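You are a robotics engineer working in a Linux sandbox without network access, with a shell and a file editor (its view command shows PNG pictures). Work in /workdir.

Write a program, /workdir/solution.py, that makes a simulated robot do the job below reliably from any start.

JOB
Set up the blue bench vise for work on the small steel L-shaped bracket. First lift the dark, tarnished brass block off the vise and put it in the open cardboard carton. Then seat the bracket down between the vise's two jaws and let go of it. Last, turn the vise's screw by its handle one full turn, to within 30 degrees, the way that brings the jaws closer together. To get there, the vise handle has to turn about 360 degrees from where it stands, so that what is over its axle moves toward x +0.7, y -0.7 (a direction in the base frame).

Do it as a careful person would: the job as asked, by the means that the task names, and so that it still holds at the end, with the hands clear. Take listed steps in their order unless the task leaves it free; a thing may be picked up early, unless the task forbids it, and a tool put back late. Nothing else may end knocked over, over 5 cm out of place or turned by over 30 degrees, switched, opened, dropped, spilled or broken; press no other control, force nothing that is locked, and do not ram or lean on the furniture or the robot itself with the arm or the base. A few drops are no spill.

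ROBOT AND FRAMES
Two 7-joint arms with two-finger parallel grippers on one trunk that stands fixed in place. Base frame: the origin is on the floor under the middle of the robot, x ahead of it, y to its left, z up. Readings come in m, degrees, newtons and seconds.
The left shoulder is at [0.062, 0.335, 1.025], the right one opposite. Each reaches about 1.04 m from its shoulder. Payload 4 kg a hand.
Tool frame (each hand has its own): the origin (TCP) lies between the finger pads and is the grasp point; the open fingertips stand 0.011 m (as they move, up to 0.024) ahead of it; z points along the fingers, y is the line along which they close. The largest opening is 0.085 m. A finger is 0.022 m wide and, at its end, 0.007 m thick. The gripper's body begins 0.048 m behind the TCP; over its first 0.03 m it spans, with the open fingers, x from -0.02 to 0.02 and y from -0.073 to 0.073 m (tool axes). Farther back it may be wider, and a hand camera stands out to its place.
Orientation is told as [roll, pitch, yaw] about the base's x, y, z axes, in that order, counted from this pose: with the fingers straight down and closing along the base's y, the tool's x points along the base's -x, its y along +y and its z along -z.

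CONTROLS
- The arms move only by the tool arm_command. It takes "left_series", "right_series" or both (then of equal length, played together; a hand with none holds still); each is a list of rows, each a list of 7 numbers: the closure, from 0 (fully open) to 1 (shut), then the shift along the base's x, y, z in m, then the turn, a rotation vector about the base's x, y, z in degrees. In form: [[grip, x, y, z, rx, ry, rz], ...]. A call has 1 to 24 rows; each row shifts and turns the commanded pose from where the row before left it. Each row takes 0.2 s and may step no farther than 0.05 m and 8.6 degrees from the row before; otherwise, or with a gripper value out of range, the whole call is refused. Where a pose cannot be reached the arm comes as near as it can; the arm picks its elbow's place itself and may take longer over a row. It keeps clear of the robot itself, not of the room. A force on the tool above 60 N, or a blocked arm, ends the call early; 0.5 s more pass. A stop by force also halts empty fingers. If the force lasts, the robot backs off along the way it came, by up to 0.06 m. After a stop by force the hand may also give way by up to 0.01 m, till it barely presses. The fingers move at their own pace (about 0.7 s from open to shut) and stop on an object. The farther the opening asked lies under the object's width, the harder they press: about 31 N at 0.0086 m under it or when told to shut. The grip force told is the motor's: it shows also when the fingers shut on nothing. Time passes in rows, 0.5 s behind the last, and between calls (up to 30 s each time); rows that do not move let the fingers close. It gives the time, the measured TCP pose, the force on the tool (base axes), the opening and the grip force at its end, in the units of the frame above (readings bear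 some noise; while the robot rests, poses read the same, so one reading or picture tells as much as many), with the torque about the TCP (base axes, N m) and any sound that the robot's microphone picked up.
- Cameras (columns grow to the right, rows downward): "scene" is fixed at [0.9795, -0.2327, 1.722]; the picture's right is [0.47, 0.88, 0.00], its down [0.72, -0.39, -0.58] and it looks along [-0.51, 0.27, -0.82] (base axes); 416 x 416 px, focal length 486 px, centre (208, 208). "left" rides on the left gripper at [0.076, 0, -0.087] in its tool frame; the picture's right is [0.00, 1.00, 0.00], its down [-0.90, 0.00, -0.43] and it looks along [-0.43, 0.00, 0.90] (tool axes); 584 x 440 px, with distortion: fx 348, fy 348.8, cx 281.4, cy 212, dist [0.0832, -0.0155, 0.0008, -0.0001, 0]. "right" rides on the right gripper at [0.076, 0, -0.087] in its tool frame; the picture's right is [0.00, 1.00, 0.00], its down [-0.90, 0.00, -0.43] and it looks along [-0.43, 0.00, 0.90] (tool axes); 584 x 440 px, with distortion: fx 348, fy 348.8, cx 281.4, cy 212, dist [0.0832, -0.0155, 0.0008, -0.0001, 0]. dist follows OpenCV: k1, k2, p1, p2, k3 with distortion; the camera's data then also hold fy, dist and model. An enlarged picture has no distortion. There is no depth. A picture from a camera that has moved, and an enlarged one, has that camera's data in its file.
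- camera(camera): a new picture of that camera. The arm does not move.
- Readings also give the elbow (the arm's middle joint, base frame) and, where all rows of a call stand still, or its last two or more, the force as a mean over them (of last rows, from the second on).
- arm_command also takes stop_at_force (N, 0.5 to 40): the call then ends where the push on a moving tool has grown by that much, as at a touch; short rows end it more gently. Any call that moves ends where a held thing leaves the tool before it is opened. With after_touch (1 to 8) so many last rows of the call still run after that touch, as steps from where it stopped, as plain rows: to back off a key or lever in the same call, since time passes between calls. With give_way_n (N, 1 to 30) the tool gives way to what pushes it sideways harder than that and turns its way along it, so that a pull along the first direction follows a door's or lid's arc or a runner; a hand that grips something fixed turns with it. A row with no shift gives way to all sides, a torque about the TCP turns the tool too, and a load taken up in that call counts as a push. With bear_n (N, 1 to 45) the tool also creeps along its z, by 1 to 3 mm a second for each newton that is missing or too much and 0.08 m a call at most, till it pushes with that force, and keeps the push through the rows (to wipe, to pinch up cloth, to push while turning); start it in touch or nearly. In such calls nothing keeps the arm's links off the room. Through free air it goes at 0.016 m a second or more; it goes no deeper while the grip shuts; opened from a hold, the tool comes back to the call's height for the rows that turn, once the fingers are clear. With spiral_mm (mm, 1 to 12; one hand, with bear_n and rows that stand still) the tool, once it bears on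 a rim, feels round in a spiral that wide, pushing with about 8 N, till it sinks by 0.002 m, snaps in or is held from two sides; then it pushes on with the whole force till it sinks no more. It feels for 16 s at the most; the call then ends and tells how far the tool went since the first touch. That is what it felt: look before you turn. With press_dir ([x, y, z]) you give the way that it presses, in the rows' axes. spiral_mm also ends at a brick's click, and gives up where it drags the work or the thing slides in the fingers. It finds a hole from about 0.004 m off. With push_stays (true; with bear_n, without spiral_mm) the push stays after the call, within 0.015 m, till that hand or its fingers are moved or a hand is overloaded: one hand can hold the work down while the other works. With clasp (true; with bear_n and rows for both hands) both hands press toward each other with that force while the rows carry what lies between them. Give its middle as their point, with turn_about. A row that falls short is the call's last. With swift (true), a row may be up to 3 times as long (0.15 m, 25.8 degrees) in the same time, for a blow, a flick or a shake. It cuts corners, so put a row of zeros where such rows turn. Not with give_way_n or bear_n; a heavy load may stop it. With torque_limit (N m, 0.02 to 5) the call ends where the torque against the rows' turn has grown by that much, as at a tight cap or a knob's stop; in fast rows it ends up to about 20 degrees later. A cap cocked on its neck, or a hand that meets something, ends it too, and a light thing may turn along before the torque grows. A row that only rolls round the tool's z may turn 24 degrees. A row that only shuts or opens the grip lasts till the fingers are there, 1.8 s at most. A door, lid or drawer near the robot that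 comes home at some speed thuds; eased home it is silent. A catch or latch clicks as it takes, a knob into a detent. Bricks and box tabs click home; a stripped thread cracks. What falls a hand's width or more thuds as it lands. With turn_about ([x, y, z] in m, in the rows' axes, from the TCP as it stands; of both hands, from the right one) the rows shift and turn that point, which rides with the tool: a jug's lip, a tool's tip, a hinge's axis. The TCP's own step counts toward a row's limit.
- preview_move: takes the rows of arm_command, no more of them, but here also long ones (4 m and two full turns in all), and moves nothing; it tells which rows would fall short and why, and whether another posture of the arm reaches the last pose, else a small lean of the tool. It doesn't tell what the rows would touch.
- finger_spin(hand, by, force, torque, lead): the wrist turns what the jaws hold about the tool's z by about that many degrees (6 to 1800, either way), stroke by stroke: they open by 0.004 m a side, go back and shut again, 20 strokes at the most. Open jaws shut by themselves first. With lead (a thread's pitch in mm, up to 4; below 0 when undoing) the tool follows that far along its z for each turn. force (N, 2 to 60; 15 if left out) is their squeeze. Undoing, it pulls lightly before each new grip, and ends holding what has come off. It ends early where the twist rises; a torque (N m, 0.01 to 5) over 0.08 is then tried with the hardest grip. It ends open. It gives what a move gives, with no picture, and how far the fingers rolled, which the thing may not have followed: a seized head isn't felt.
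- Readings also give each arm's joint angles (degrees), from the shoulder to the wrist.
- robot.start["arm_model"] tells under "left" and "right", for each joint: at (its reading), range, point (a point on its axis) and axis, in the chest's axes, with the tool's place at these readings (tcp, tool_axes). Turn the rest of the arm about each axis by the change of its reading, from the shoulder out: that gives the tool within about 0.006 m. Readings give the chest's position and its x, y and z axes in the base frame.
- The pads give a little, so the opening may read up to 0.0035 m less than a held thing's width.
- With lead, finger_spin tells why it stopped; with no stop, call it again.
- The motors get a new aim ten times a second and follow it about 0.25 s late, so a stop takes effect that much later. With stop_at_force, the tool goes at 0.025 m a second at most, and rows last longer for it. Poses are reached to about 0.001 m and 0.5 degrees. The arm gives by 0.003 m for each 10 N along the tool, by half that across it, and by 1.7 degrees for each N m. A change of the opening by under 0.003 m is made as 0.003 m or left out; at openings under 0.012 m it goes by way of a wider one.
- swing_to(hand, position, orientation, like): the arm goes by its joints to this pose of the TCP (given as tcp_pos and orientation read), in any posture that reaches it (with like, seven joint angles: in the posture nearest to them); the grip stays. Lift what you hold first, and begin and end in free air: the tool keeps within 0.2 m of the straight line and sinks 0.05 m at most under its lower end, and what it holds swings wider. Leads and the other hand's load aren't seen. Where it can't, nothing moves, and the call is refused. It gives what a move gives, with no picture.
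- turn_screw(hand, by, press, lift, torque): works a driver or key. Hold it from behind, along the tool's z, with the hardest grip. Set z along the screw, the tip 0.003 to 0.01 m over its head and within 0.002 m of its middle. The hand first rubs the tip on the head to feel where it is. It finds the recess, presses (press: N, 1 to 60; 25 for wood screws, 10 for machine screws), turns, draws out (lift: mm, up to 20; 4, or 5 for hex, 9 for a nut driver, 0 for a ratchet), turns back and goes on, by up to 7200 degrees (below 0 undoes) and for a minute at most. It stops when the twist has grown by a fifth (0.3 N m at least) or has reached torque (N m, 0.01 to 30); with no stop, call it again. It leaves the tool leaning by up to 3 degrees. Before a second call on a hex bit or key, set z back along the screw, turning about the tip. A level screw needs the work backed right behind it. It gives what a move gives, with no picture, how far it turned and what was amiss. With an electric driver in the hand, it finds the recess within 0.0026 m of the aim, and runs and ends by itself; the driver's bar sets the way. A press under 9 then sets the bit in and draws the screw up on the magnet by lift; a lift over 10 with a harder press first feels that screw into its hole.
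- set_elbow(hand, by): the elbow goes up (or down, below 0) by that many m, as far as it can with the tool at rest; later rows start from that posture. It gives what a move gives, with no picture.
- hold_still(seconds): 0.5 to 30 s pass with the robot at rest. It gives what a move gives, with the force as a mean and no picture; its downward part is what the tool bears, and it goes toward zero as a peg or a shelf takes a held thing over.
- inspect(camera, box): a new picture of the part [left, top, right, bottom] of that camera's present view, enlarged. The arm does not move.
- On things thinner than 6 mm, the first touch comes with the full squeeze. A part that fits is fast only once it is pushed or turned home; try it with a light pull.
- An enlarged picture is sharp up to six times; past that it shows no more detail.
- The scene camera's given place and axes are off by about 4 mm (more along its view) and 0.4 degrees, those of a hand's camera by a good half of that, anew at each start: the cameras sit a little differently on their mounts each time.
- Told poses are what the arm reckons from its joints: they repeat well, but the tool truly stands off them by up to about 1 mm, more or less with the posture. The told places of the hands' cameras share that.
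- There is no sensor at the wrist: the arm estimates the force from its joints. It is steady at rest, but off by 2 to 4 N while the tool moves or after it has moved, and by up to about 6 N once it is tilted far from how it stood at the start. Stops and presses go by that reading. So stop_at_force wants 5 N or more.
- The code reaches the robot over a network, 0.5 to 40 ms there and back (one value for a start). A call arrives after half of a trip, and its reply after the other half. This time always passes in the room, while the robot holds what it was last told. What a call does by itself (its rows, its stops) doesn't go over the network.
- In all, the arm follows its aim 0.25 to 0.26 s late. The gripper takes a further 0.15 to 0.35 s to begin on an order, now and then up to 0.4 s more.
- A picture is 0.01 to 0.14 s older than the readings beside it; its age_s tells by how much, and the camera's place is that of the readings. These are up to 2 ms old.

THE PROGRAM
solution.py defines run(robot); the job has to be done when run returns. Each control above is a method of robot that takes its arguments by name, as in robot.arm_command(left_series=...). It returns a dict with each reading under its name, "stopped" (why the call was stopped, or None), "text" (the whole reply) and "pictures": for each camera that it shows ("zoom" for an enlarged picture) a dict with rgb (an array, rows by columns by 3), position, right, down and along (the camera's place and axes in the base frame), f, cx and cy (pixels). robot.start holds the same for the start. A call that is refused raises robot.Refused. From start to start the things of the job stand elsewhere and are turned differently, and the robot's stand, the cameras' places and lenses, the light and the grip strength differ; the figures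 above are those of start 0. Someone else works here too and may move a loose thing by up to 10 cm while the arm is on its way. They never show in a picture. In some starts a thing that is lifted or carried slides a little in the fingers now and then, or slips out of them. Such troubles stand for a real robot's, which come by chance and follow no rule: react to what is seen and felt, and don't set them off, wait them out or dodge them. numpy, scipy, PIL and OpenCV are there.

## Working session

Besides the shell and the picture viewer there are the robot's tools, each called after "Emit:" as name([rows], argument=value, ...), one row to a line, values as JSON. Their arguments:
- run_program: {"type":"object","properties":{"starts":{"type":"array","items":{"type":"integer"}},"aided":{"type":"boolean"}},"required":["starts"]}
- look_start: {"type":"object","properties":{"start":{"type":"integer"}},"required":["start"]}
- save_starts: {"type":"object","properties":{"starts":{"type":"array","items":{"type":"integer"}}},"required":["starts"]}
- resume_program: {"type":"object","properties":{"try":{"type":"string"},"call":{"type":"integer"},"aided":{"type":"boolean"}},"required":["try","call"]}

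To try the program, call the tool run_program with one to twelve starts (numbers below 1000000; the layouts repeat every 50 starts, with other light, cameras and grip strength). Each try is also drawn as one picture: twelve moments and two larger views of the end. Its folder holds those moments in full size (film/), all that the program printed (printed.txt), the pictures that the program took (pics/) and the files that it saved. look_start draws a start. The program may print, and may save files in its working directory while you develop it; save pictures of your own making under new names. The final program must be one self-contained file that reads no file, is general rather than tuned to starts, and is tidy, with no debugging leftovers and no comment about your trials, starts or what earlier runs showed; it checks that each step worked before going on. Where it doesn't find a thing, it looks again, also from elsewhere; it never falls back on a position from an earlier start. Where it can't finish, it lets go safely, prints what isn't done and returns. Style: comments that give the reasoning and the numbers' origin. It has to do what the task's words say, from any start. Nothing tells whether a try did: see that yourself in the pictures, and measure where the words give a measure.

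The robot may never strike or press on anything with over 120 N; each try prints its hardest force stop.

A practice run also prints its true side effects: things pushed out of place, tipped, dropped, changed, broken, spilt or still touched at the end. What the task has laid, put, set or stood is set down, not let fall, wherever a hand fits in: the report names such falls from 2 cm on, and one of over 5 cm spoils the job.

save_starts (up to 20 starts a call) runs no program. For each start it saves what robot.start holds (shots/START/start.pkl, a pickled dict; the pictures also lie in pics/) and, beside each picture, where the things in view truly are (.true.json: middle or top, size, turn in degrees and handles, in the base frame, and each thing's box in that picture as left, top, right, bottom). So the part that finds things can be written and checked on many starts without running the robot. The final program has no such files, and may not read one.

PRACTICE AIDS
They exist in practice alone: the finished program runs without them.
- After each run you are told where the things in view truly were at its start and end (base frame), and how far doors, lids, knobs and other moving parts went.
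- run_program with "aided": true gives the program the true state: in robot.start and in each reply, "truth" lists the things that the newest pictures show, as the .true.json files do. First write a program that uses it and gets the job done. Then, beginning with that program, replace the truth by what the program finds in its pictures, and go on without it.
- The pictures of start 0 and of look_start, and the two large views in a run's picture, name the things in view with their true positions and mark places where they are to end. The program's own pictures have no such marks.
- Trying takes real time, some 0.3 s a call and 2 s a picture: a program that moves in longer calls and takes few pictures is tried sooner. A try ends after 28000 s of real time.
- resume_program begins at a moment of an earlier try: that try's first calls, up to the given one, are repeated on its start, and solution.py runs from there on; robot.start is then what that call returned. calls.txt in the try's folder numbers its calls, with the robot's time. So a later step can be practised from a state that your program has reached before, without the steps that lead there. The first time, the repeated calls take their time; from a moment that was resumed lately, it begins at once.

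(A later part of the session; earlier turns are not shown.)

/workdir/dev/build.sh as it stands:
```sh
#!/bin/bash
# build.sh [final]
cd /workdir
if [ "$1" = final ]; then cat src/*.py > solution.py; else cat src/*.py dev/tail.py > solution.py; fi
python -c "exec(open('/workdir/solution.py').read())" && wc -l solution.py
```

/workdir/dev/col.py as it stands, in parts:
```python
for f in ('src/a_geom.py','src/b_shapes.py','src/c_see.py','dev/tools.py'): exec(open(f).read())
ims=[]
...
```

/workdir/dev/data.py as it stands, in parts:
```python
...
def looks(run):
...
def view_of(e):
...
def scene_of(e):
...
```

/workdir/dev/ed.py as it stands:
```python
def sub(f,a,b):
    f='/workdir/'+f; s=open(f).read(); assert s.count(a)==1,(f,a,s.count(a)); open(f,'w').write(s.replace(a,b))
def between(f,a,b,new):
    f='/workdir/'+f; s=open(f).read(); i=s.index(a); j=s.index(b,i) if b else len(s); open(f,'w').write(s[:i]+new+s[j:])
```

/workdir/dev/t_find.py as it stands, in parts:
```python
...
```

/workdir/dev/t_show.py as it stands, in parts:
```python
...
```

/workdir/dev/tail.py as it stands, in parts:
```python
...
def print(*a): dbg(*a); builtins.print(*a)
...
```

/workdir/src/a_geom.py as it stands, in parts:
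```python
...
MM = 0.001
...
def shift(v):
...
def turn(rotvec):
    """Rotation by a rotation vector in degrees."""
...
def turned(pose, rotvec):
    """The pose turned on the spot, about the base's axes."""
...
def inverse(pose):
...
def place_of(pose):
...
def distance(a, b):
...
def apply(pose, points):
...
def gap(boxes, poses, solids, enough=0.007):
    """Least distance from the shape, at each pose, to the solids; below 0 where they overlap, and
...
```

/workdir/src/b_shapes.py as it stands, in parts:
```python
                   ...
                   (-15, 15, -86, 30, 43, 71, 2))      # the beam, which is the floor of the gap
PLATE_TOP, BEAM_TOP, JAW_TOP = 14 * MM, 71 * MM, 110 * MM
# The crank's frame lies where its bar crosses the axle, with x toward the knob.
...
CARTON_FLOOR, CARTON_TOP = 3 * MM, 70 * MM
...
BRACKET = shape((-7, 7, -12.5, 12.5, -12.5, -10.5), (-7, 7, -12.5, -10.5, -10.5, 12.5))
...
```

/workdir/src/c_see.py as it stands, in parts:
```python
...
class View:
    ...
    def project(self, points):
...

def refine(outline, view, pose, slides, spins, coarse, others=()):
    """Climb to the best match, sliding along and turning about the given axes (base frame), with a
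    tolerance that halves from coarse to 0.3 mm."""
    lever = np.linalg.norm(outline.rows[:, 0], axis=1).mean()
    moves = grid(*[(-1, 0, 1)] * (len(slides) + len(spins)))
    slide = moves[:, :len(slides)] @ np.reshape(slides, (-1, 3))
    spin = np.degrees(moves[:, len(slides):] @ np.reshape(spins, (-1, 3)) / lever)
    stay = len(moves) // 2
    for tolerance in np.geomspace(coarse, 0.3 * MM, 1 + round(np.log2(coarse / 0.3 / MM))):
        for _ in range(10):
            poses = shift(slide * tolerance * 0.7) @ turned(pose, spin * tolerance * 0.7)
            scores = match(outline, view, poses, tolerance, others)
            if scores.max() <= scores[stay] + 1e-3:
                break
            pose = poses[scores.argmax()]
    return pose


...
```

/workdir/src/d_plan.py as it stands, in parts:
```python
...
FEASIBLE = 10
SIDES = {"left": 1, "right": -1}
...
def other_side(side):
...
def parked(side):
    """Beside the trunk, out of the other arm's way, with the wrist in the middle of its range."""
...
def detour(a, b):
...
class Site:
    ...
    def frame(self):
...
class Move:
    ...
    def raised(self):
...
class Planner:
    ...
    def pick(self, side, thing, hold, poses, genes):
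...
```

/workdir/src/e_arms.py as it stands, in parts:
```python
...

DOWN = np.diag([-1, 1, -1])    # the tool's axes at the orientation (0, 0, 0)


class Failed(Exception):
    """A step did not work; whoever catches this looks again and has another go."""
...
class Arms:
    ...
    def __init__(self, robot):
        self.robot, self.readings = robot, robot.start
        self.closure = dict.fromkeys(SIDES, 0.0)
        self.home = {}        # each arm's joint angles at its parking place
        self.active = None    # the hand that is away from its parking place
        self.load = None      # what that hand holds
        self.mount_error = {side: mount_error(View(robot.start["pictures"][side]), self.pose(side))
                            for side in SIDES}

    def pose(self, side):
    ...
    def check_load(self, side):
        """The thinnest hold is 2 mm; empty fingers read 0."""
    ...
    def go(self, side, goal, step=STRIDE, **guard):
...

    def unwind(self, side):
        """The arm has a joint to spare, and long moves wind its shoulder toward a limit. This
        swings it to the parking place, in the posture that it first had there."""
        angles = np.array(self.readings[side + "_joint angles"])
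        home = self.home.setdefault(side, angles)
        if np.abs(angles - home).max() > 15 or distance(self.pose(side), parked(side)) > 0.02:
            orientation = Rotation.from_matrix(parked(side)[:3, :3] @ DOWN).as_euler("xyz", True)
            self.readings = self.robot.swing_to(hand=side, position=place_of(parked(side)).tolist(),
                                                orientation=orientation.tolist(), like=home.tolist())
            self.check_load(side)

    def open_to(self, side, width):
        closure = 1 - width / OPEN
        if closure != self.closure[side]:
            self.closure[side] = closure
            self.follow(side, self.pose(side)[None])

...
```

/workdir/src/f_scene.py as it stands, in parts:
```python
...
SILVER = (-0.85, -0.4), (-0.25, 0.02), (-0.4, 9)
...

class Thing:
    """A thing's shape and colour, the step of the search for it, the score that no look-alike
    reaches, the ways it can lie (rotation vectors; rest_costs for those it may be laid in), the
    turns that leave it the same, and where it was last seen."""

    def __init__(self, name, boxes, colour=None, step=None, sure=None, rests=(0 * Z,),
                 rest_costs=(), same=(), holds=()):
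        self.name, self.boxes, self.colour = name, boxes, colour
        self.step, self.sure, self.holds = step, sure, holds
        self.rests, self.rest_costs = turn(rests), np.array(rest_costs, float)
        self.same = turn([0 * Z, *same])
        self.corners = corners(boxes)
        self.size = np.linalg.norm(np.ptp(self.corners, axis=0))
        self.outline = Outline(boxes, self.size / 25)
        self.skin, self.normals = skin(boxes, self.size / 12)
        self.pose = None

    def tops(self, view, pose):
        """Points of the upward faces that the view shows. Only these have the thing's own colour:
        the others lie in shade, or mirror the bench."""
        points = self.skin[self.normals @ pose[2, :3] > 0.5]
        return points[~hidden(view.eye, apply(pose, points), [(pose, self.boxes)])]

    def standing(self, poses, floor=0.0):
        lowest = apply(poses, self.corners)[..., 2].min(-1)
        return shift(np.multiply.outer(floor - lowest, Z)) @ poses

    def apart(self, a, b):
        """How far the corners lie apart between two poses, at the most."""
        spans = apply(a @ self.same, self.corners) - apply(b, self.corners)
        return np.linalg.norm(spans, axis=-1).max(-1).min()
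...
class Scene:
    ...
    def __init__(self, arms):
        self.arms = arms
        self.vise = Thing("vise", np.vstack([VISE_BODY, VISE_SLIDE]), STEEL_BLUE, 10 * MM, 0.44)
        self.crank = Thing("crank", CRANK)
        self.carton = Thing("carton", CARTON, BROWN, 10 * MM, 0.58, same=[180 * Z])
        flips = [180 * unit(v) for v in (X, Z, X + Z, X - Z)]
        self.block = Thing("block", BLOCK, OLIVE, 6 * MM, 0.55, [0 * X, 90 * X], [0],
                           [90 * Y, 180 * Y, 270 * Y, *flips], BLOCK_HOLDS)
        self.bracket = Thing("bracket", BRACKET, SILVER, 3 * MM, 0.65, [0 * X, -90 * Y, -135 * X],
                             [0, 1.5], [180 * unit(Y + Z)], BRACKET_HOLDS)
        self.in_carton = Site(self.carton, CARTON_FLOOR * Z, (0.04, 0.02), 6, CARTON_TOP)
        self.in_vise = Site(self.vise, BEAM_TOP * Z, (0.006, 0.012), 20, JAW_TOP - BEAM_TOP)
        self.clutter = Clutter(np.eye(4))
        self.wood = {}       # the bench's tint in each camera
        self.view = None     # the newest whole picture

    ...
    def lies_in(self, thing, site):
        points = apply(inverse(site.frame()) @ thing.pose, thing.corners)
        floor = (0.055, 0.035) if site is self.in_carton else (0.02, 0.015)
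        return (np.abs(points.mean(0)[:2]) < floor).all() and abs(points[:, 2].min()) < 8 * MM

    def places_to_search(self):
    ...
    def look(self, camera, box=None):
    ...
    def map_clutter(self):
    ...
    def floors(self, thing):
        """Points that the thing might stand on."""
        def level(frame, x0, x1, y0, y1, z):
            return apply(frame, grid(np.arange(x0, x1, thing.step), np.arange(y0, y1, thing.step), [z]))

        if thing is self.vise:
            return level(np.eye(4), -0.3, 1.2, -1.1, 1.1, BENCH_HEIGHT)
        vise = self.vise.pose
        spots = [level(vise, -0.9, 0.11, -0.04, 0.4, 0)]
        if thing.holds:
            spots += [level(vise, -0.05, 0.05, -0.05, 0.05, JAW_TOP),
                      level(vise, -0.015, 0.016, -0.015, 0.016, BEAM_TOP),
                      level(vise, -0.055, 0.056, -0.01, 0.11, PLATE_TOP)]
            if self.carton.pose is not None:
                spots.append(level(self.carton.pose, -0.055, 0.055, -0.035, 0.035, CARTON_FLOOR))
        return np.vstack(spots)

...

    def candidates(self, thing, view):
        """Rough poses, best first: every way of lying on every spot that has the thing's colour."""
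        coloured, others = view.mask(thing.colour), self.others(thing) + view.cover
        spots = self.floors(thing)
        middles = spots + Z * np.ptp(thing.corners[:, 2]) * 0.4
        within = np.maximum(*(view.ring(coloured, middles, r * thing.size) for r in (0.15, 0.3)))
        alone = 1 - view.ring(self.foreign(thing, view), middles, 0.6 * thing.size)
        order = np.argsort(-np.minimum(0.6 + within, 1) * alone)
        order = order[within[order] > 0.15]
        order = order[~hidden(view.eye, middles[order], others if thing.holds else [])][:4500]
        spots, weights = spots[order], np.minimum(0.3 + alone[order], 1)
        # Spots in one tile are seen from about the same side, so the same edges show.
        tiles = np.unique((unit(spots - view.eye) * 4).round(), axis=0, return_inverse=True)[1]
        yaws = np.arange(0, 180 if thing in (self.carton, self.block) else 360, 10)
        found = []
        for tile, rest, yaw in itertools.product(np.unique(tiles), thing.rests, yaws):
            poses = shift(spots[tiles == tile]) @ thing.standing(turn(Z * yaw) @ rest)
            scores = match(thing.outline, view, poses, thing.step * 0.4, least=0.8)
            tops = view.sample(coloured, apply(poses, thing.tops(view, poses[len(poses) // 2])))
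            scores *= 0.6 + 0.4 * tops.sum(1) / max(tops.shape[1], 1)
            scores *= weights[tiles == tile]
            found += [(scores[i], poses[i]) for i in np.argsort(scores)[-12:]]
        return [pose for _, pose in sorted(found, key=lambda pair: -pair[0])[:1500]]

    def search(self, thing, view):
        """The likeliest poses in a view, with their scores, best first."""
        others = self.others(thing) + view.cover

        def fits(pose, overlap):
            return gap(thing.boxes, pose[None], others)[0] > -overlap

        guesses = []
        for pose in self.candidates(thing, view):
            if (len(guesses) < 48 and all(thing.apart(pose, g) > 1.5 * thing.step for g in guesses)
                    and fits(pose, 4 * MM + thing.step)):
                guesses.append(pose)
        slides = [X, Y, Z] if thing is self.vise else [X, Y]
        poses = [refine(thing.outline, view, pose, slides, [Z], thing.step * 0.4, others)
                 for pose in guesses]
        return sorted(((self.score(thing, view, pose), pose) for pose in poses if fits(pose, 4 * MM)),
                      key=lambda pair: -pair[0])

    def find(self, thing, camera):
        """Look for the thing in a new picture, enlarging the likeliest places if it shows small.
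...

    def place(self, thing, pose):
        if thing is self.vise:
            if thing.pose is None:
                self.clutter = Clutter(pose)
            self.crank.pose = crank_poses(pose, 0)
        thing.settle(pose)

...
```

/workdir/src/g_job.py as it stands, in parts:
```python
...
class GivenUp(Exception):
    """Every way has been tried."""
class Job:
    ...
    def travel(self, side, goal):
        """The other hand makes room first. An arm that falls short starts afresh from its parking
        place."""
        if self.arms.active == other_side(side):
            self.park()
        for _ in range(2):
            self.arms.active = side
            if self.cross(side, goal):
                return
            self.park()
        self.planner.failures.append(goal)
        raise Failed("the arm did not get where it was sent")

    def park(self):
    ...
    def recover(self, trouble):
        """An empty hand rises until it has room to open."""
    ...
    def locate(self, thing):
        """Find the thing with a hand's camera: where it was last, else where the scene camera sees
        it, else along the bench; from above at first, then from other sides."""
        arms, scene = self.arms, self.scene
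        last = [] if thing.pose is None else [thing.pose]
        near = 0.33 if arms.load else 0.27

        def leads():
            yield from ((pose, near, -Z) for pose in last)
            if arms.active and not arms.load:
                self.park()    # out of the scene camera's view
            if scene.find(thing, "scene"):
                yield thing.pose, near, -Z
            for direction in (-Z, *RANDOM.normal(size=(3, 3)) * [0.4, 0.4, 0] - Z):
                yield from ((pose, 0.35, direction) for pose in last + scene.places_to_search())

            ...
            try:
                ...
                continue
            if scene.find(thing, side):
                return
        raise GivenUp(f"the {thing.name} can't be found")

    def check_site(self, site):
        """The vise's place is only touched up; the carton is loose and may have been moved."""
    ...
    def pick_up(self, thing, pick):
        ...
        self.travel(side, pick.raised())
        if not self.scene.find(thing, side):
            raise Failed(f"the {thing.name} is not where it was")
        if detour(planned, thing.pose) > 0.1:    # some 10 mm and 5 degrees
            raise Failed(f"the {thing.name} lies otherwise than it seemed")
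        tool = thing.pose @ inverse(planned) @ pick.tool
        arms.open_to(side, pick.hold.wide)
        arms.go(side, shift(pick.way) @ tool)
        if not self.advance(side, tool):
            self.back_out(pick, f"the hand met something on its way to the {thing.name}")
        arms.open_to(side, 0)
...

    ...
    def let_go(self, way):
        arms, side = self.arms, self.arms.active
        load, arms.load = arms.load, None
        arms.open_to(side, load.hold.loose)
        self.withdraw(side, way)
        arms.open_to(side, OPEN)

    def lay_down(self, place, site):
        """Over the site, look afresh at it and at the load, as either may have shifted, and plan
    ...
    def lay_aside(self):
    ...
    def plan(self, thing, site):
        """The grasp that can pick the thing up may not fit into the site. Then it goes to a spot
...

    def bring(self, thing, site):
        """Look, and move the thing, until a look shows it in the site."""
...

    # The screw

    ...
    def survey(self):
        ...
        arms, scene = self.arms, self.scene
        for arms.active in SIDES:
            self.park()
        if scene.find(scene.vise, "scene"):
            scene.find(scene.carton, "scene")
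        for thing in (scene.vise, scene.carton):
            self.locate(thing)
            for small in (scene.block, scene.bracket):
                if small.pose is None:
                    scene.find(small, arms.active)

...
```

```bash
cd /workdir; export OMP_NUM_THREADS=1; python dev/t_show.py 010_start16/7/vise 010_start16/8/vise; sed -i 's/,(sc.bracket,shift.*180))))\:/):/' dev/t_find.py; python dev/t_find.py $(seq 0 17) > /tmp/f1.txt & python dev/t_find.py $(seq 18 34) > /tmp/f2.txt; wait; cat /tmp/f1.txt /tmp/f2.txt
```

```text
0 vise 0.63 (wrong 0.36) d 12 a  1 1.3s | carton 0.61 (wrong 0.45) d 17 a  1 2.0s | 
1 vise 0.54 (wrong 0.28) d  4 a  1 1.5s | carton 0.59 (wrong 0.45) d  4 a  0 2.1s | 
2 vise 0.54 (wrong 0.30) d 12 a  1 1.9s | carton 0.61 (wrong 0.40) d 10 a  1 1.4s | 
3 vise 0.57 (wrong 0.29) d 10 a  1 1.6s | carton 0.64 (wrong 0.45) d 15 a  2 1.9s | 
4 vise 0.66 (wrong 0.40) d  8 a  0 1.3s | carton 0.65 (wrong 0.44) d 16 a  2 2.1s | 
5 vise 0.53 (wrong 0.31) d 11 a  1 1.9s | carton 0.62 (wrong 0.36) d  6 a  1 1.6s | 
6 vise 0.69 (wrong 0.40) d 11 a  0 1.3s | carton 0.66 (wrong 0.44) d 14 a  1 2.0s | 
7 vise 0.62 (wrong 0.33) d 11 a  0 1.4s | carton 0.63 (wrong 0.48) d 13 a  0 2.0s | 
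8 vise 0.53 (wrong 0.32) d  9 a  0 1.3s | carton 0.58 (wrong 0.41) d 12 a  0 1.8s | 
9 vise 0.61 (wrong 0.32) d 10 a  0 1.2s | carton 0.61 (wrong 0.56) d 11 a  0 2.2s | 
10 vise 0.59 (wrong 0.23) d  6 a  1 1.3s | carton 0.63 (wrong 0.41) d  9 a  0 1.9s | 
11 vise 0.57 (wrong 0.34) d 17 a  0 1.7s | carton 0.54 (wrong 0.39) d 17 a  0 1.6s | 
12 vise 0.59 (wrong 0.31) d  9 a  0 1.3s | carton 0.62 (wrong 0.39) d 10 a  0 1.9s | 
13 vise 0.59 (wrong 0.38) d  6 a  0 1.2s | carton 0.62 (wrong 0.40) d 10 a  0 2.0s | 
14 vise 0.58 (wrong 0.29) d  8 a  1 1.6s | carton 0.57 (wrong 0.51) d  8 a  0 2.1s | 
15 vise 0.65 (wrong 0.38) d 25 a  1 1.5s | carton 0.62 (wrong 0.46) d 24 a  1 1.6s | 
16 vise 0.64 (wrong 0.34) d  8 a  0 1.5s | carton 0.62 (wrong 0.40) d  5 a  0 1.6s | 
17 vise 0.62 (wrong 0.35) d 11 a  0 1.3s | carton 0.72 (wrong 0.39) d 13 a  0 2.0s | 
18 vise 0.56 (wrong 0.36) d 15 a  0 1.9s | carton 0.64 (wrong 0.37) d 10 a  0 1.4s | 
19 vise 0.53 (wrong 0.31) d 13 a  0 2.3s | carton 0.58 (wrong 0.38) d 12 a  1 2.0s | 
20 vise 0.62 (wrong 0.33) d  8 a  0 1.4s | carton 0.64 (wrong 0.41) d 11 a  0 2.0s | 
21 vise 0.58 (wrong 0.34) d  2 a  0 1.2s | carton 0.58 (wrong 0.46) d  3 a  0 2.1s | 
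22 vise 0.58 (wrong 0.34) d  6 a  1 1.9s | carton 0.62 (wrong 0.44) d  7 a  1 1.6s | 
23 vise 0.55 (wrong 0.30) d  4 a  0 1.8s | carton 0.52 (wrong 0.52) d  4 a  0 2.3s | 
24 vise 0.57 (wrong 0.34) d  7 a  1 1.6s | carton 0.65 (wrong 0.39) d  6 a  0 1.6s | 
25 vise 0.58 (wrong 0.30) d 13 a  0 1.4s | carton 0.56 (wrong 0.53) d 13 a  0 2.1s | 
26 vise 0.61 (wrong 0.30) d  7 a  0 1.4s | carton 0.69 (wrong 0.43) d  9 a  0 1.8s | 
27 vise 0.60 (wrong 0.40) d 13 a  0 1.4s | carton 0.55 (wrong 0.39) d 13 a  1 2.0s | 
28 vise 0.54 (wrong 0.29) d 15 a  1 1.8s | carton 0.68 (wrong 0.41) d  8 a  0 1.6s | 
29 vise 0.62 (wrong 0.31) d 14 a  0 1.3s | carton 0.68 (wrong 0.47) d 19 a  0 2.0s | 
30 vise 0.50 (wrong 0.33) d 14 a  1 1.4s | carton 0.59 (wrong 0.41) d 13 a  0 1.7s | 
31 vise 0.61 (wrong 0.32) d 16 a  0 1.4s | carton 0.57 (wrong 0.46) d 20 a  1 2.0s | 
32 vise 0.57 (wrong 0.34) d 16 a  1 2.1s | carton 0.61 (wrong 0.46) d 16 a  2 2.1s | 
33 vise 0.63 (wrong 0.34) d 14 a  0 1.3s | carton 0.60 (wrong 0.49) d 15 a  0 1.8s | 
34 vise 0.52 (wrong 0.29) d 13 a  1 1.7s | carton 0.57 (wrong 0.41) d  7 a  1 1.7s | 
```

View /workdir/dev/m.png

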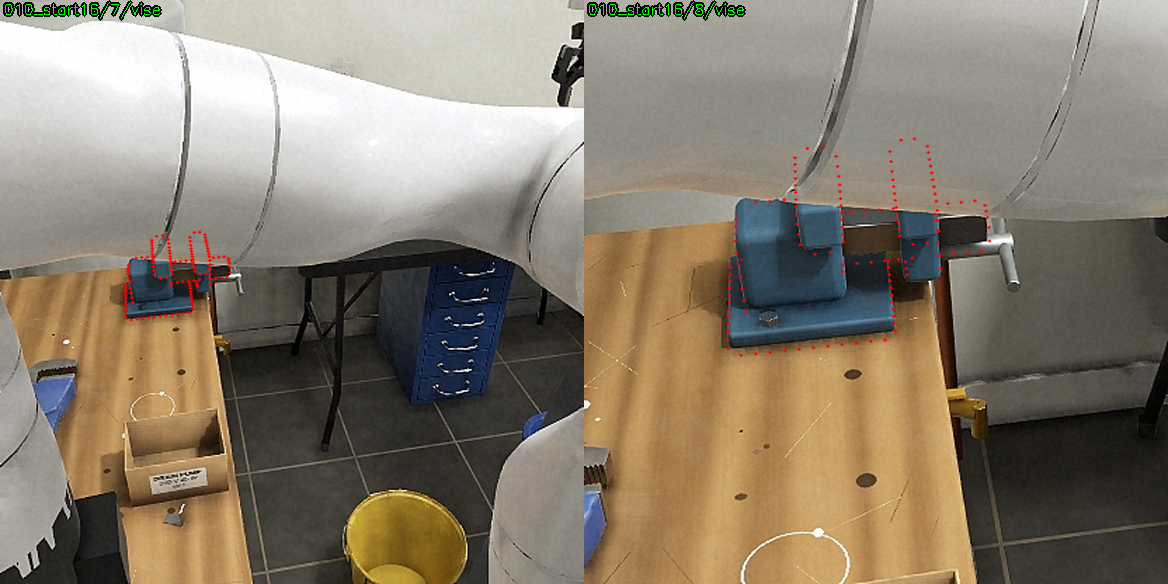

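```bash
cd /workdir; export OMP_NUM_THREADS=1; python - <<'EOF'
exec(open('dev/ed.py').read())
sub('src/g_job.py','''        for arms.active in SIDES:
            self.park()
        if scene.find(scene.vise, "scene"):
            scene.find(scene.carton, "scene")
''','''        if scene.find(scene.vise, "scene"):
            scene.find(scene.carton, "scene")
        for arms.active in SIDES:
            self.park()
        scene.look("scene")
        scene.map_clutter()
''')
sub('src/f_scene.py','Thing("bracket", BRACKET, SILVER, 3 * MM, 0.65,','Thing("bracket", BRACKET, SILVER, 3 * MM, 0.72,')
between('src/e_arms.py','    def unwind(self, side):','    def open_to(','''    def wound(self, side):
        """The arm has a joint to spare, and moves near the shoulder wind its first three up: the
        first toward its end at 175 degrees, the second over backward. The elbow then sinks."""
        first, second, third = self.readings[side + "_joint angles"][:3]
        return abs(first) > 140 or second < -10 or abs(third) > 85

    def unwind(self, side):
        """Swing to the parking place, in the middle of the joints' ranges."""
        off = np.abs(self.readings[side + "_joint angles"] - PARKED_JOINTS).max()
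        if off > 25 or distance(self.pose(side), parked(side)) > 0.02:
            angles = Rotation.from_matrix(parked(side)[:3, :3] @ DOWN).as_euler("xyz", degrees=True)
            self.readings = self.robot.swing_to(
                hand=side, position=place_of(parked(side)).tolist(), orientation=angles.tolist(),
                like=PARKED_JOINTS.tolist())
            self.check_load(side)

''')
sub('src/e_arms.py','''        self.home = {}        # each arm's joint angles at its parking place
''','')
sub('src/e_arms.py','''DOWN = np.diag([-1, 1, -1])    # the tool's axes at the orientation (0, 0, 0)
''','''DOWN = np.diag([-1, 1, -1])    # the tool's axes at the orientation (0, 0, 0)
PARKED_JOINTS = np.array([-50, 4, 0, 70, 0, 106, 0])    # of either arm, with the elbow straight up
''')
sub('src/g_job.py','''        """The other hand makes room first. An arm that falls short starts afresh from its parking
        place."""
        if self.arms.active == other_side(side):
            self.park()
''','''        """The other hand makes room first. An arm that is wound up, or falls short, starts afresh
        from its parking place."""
        if self.arms.active == other_side(side) or self.arms.wound(side):
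            self.park()
''')
sub('src/g_job.py','''        if not self.scene.find(thing, side):
            raise Failed(f"the {thing.name} is not where it was")
        if detour(planned, thing.pose) > 0.1:    # some 10 mm and 5 degrees
            raise Failed(f"the {thing.name} lies otherwise than it seemed")
''','''        # The plan stands if the thing is off by no more than some 10 mm and 5 degrees.
        if not self.scene.find(thing, side) or detour(planned, thing.pose) > 0.1:
            self.planner.failures.append(pick.raised())
            raise Failed(f"the {thing.name} does not lie as it seemed to")
''')
import cv2,glob,numpy as np
ims=[cv2.resize(cv2.imread(f),None,fx=3,fy=3,interpolation=0) for f in sorted(glob.glob('runs/010_*/clutter_map.png'))]
cv2.imwrite('dev/m.png',np.vstack([np.hstack(ims[:2]),np.hstack(ims[2:])]))
EOF
```

```text
(no output)
```

View /workdir/dev/m.png

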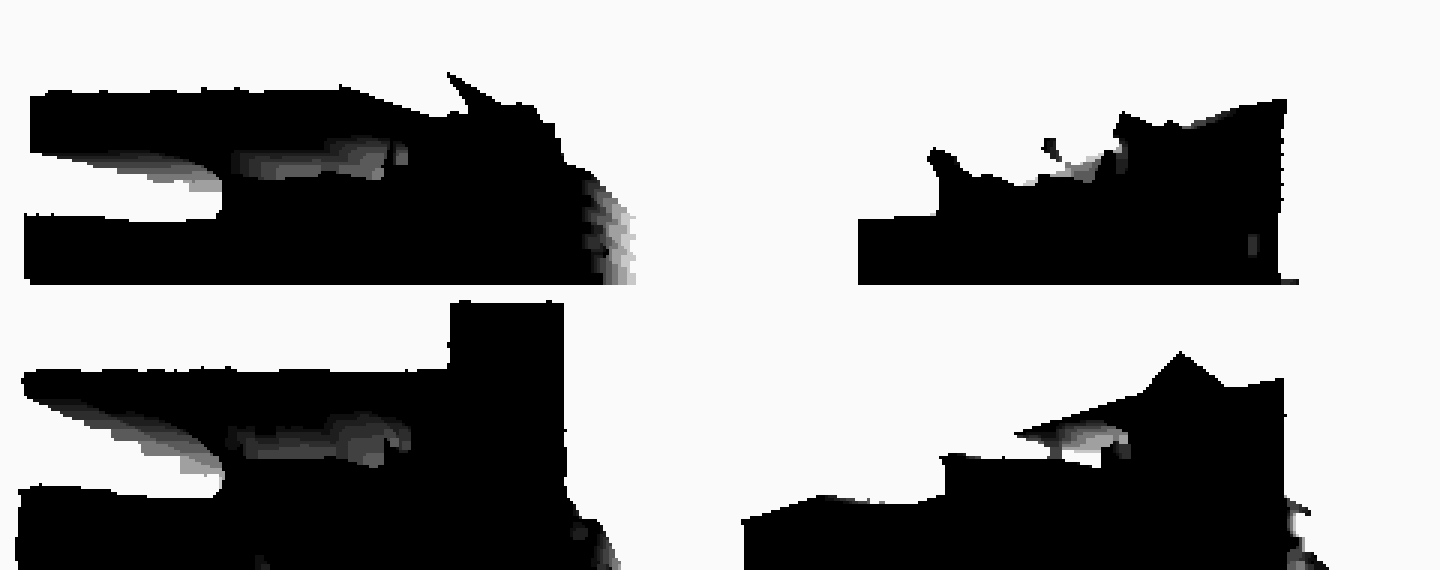

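```bash
cd /workdir; export OMP_NUM_THREADS=1; python - <<'EOF'
exec(open('dev/ed.py').read())
sub('src/g_job.py','''        if self.arms.active == other_side(side) or self.arms.wound(side):
''','''        if self.arms.active and (self.arms.active != side or self.arms.wound(side)):
''')
between('src/e_arms.py','    def unwind(self, side):','    def open_to(','''    def unwind(self, side):
        """Swing to the parking place, in the middle of the joints' ranges. If that is refused,
        the arm goes on as it stands."""
        off = np.abs(self.readings[side + "_joint angles"] - PARKED_JOINTS).max()
        if off > 25 or distance(self.pose(side), parked(side)) > 0.02:
            angles = Rotation.from_matrix(parked(side)[:3, :3] @ DOWN).as_euler("xyz", degrees=True)
            with contextlib.suppress(self.robot.Refused):
                self.readings = self.robot.swing_to(
                    hand=side, position=place_of(parked(side)).tolist(),
                    orientation=angles.tolist(), like=PARKED_JOINTS.tolist())
            self.check_load(side)

''')
# leaning poses
sub('src/c_see.py','''def refine(outline, view, pose, slides, spins, coarse, others=()):
    """Climb to the best match, sliding along and turning about the given axes (base frame), with a
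    tolerance that halves from coarse to 0.3 mm."""''','''def refine(outline, view, pose, slides, spins, coarse, others=(), bind=lambda poses: poses):
    """Climb to the best match, sliding along and turning about the given axes (base frame), with a
    tolerance that halves from coarse to 0.3 mm. Bind may hold the poses to some condition."""''')
sub('src/c_see.py','''            poses = shift(slide * tolerance * 0.7) @ turned(pose, spin * tolerance * 0.7)
''','''            poses = bind(shift(slide * tolerance * 0.7) @ turned(pose, spin * tolerance * 0.7))
''')
sub('src/f_scene.py','''        self.pose = None

    def tops(''','''        self.pose = None
        self.handled = False    # once the hand has been at it, it may lean on something

    def leans(self):
        """Ways of leaning, 20 degrees apart on a golden-angle spiral, without those that look the
        same as another."""
        k = np.arange(100)
        leans = (turn(np.outer(np.degrees(np.arccos(1 - (k + 0.5) / 50)), X))
                 @ turn(np.outer(137.5 * k, Z)))
        return leans[((leans[:, None] @ self.same)[..., 2, :3] @ [1, 2, 3]).argmax(1) == 0]

    def lowest(self, poses):
        return apply(poses, self.corners)[..., 2].min(-1)

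    def tops(''')
sub('src/f_scene.py','''        lowest = apply(poses, self.corners)[..., 2].min(-1)
        return shift(np.multiply.outer(floor - lowest, Z)) @ poses
''','''        return shift(np.multiply.outer(floor - self.lowest(poses), Z)) @ poses
''')
sub('src/f_scene.py','''    def candidates(self, thing, view):
        """Rough poses, best first: every way of lying on every spot that has the thing's colour."""''','''    def candidates(self, thing, view, rests):
        """Rough poses, best first: these ways of lying, on the spots that have the thing's colour."""''')
sub('src/f_scene.py','''        yaws = np.arange(0, 180 if thing in (self.carton, self.block) else 360, 10)
        found = []
        for tile, rest, yaw in itertools.product(np.unique(tiles), thing.rests, yaws):''','''        found = []
        for tile, rest, yaw in itertools.product(np.unique(tiles), rests, range(0, 360, 10)):''')
between('src/f_scene.py','    def search(self, thing, view):','    def place(self, thing, pose):','''    def search(self, thing, view, leaning=False):
        """The likeliest poses in a view, with their scores, best first."""
        others = self.others(thing) + view.cover

        def fits(pose, overlap):
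            return gap(thing.boxes, pose[None], others)[0] > -overlap

        def refined(pose):
            arguments = thing.outline, view, pose
            if thing is self.vise:
                return refine(*arguments, [X, Y, Z], [Z], thing.step * 0.4, others)
            return refine(*arguments, [X, Y], [X, Y, Z] if leaning else [Z], thing.step * 0.4, others,
                          lambda poses: thing.standing(poses, thing.lowest(pose)))

        guesses = []
        for pose in self.candidates(thing, view, thing.leans() if leaning else thing.rests):
            if (len(guesses) < 48 and all(thing.apart(pose, g) > 1.5 * thing.step for g in guesses)
                    and fits(pose, 4 * MM + thing.step)):
                guesses.append(pose)
        # With two more angles to play with, a leaning pose fits by chance about 0.1 better.
        return sorted(((self.score(thing, view, pose) - 0.1 * leaning, pose)
                       for pose in map(refined, guesses) if fits(pose, 4 * MM)), key=badness)

    def look_closer(self, thing, camera, score, pose):
        """Enlarge a sighting that shows small. If a thing that has been handled matches in none of
        its ways of lying flat, it may lean."""
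        view = self.view
        span = thing.size * view.f / np.linalg.norm(place_of(pose) - view.eye)
        sightings = [(score, pose)]
        if span < 130:
            half = max(0.9 * span, 35)
            middle = np.clip(view.project(place_of(pose)), half, view.size - half)
            view = self.look(camera, np.r_[middle - half, middle + half].round().astype(int).tolist())
            sightings = self.search(thing, view) or [(0, pose)]
        if thing.handled and camera in SIDES and sightings[0][0] < 0.78:
            sightings += self.search(thing, view, leaning=True)
        return min(sightings, key=badness)

    def find(self, thing, camera):
        """Look for the thing in a new picture, at up to four likely places. What the scene camera
        finds is only a lead for the hands' cameras, and need be less sure."""
        tried, best = [], (0, None)
        for score, pose in self.search(thing, self.look(camera)):
            if best[0] > thing.sure or len(tried) == 4 or score < 0.2:
                break
            if all(distance(pose, other) > thing.size for other in tried):
                tried.append(pose)
                best = min(best, self.look_closer(thing, camera, score, pose), key=badness)
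        found = best[0] > thing.sure * (1 if camera in SIDES else 0.75)
        if found:
            self.place(thing, best[1])
        self.map_clutter()
        return found

''')
sub('src/f_scene.py','''class Thing:''','''def badness(sighting):
    """To sort sightings (score, pose) by."""
    return -sighting[0]


class Thing:''')
sub('src/f_scene.py','''                      level(vise, -0.015, 0.016, -0.015, 0.016, BEAM_TOP),
''','''                      level(vise, -0.03, 0.031, 0.055, 0.1, PILLAR_TOP),
                      level(vise, -0.015, 0.016, -0.085, 0.02, BEAM_TOP),
''')
sub('src/f_scene.py','''                spots.append(level(self.carton.pose, -0.055, 0.055, -0.035, 0.035, CARTON_FLOOR))
''','''                spots += [level(self.carton.pose, -0.06, 0.06, -0.04, 0.04, z)
                          for z in (CARTON_FLOOR, CARTON_TOP)[:1 + thing.handled]]
''')
sub('src/b_shapes.py','PLATE_TOP, BEAM_TOP, JAW_TOP = 14 * MM, 71 * MM, 110 * MM','PLATE_TOP, BEAM_TOP, PILLAR_TOP, JAW_TOP = 14 * MM, 71 * MM, 82 * MM, 110 * MM')
sub('src/f_scene.py','''        points = apply(inverse(site.frame()) @ thing.pose, thing.corners)
        floor = (0.055, 0.035) if site is self.in_carton else (0.02, 0.015)
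        return (np.abs(points.mean(0)[:2]) < floor).all() and abs(points[:, 2].min()) < 8 * MM
''','''        """On the site's floor; in the vise also flat on a face, within 10 degrees."""
        pose = inverse(site.frame()) @ thing.pose
        floor = (0.055, 0.035) if site is self.in_carton else (0.015, 0.015)
        return ((np.abs(pose[:2, 3]) < floor).all() and abs(thing.lowest(pose)) < 8 * MM
                and (site is self.in_carton or np.abs(pose[2, :3]).max() > 0.985))
''')
sub('src/g_job.py','''        arms.go(side, shift(pick.way) @ tool)
''','''        arms.go(side, shift(pick.way) @ tool)
        thing.handled = True
''')
between('src/g_job.py','    def bring(self, thing, site):','    # The screw','''    def in_place(self, thing, site):
        if self.scene.lies_in(thing, site):
            self.check_site(site)
        return self.scene.lies_in(thing, site)

    def bring(self, thing, site):
        """Look, and move the thing, until a look shows it in the site. If it only fell in there,
        it is taken up and set down properly."""
        nearby = False    # whether the hand's camera should show it from where it is
        fell = False
        for _ in range(16):
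            try:
                if not (nearby and self.arms.active and self.scene.find(thing, self.arms.active)):
                    self.locate(thing)
                nearby, there = True, self.in_place(thing, site)
                if there and not fell:
                    return
                fell = False
                pick, place, target = self.plan(thing, site)
                if pick.cost > FEASIBLE:
                    nearby = False
                    raise Failed(f"no grasp reaches the {thing.name}")
                self.pick_up(thing, pick)
                if not self.lay_down(place, target):
                    self.lay_aside()
            except Failed as trouble:
                fell = isinstance(trouble, Lost)
                self.recover(trouble)
        raise GivenUp(f"the {thing.name} could not be put in its place")

''')
sub('dev/tail.py',"""{' zoom' if v.entry['box'] else ''} {dt:.1f}s\"""","""{' zoom' if v.entry['box'] else ''}{' LEAN' if k.get('leaning') else ''} {dt:.1f}s\"""")
EOF
cat > dev/t_lean.py <<'EOF'
import sys,glob
for f in sorted(glob.glob('src/*.py'))+['dev/tools.py','dev/data.py']: exec(open(f).read())
name=sys.argv[1]
for spec in sys.argv[2:]:
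    run,n=spec.split('/')
    e=[e for e in looks('runs/'+run) if os.path.basename(e['file']).startswith(n)][0]
    v=view_of(e); sc=scene_of(e); th=getattr(sc,name); t=e['truth'][name]; th.handled=True
    print(spec,len(th.leans()),end=' ')
    for lean in (False,True):
        t0=time.time(); r=sc.search(th,v,lean); print('%.2f'%r[0][0],np.round(off(th,r[0][1],t)),'%.0fs'%(time.time()-t0),end=' | ')
    print(flush=True)
EOF
python dev/t_lean.py block 010_start3/053 008_start30/051 008_start1/027 008_start1/031 & python dev/t_lean.py bracket 008_start30/065 009_start14/083 009_start14/090 010_start16/022 010_start14/080 010_start14/128; wait
```

```text
010_start3/053 13 0.51 [2. 2.] 1s | 0.69 [23. 55.] 5s | 
008_start30/051 13 0.42 [2. 0.] 1s | 0.62 [23. 50.] 5s | 
008_start30/065 50 0.68 [294.  94.] 2s | 0.59 [294.  91.] 12s | 
008_start1/027 13 0.94 [3. 0.] 1s | 0.83 [3. 1.] 4s | 
008_start1/031 13 0.82 [2. 0.] 1s | 0.73 [2. 0.] 5s | 
009_start14/083 50 0.51 [292.  90.] 2s | 0.54 [292. 150.] 19s | 
009_start14/090 50 0.61 [295. 146.] 2s | 0.66 [296. 121.] 15s | 
010_start16/022 50 0.56 [392. 108.] 1s | 0.63 [394. 122.] 7s | 
010_start14/080 50 0.97 [1. 1.] 2s | 0.87 [1. 1.] 9s | 
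010_start14/128 50 0.92 [2. 1.] 2s | 0.85 [ 43. 111.] 11s | 
```

```bash
cd /workdir; export OMP_NUM_THREADS=1; python - <<'EOF'
exec(open('dev/ed.py').read())
sub('src/f_scene.py','''        self.handled = False    # once the hand has been at it, it may lean on something
''','''        self.upset = False    # after a mishap it may lean on something, or lie on the carton's rim
''')
sub('src/f_scene.py','[:1 + thing.handled]','[:1 + thing.upset]')
sub('src/f_scene.py','''        """Enlarge a sighting that shows small. If a thing that has been handled matches in none of
        its ways of lying flat, it may lean."""''','''        """Enlarge a sighting that shows small. An upset thing that matches poorly lying flat is
        taken to lean, if that matches well."""''')
sub('src/f_scene.py','''        if thing.handled and camera in SIDES and sightings[0][0] < 0.78:
            sightings += self.search(thing, view, leaning=True)
''','''        if thing.upset and camera in SIDES and sightings[0][0] < 0.8:
            sightings += [s for s in self.search(thing, view, leaning=True) if s[0] > 0.73]
''')
sub('src/g_job.py','''        thing.handled = True
''','')
sub('src/g_job.py','''            if scene.find(thing, side):
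                return
''','''            if scene.find(thing, side):
                return
            thing.upset = bool(last and thing.holds)
''')
sub('src/g_job.py','''                fell = isinstance(trouble, Lost)
''','''                fell, thing.upset = isinstance(trouble, Lost), True
''')
sub('src/g_job.py','''        load, arms.load = arms.load, None
''','''        load, arms.load = arms.load, None
        load.thing.upset = False
''')
EOF
sed -i 's/th.handled=True/th.upset=True/' dev/t_lean.py; dev/build.sh
```

```text
1664 solution.py
```

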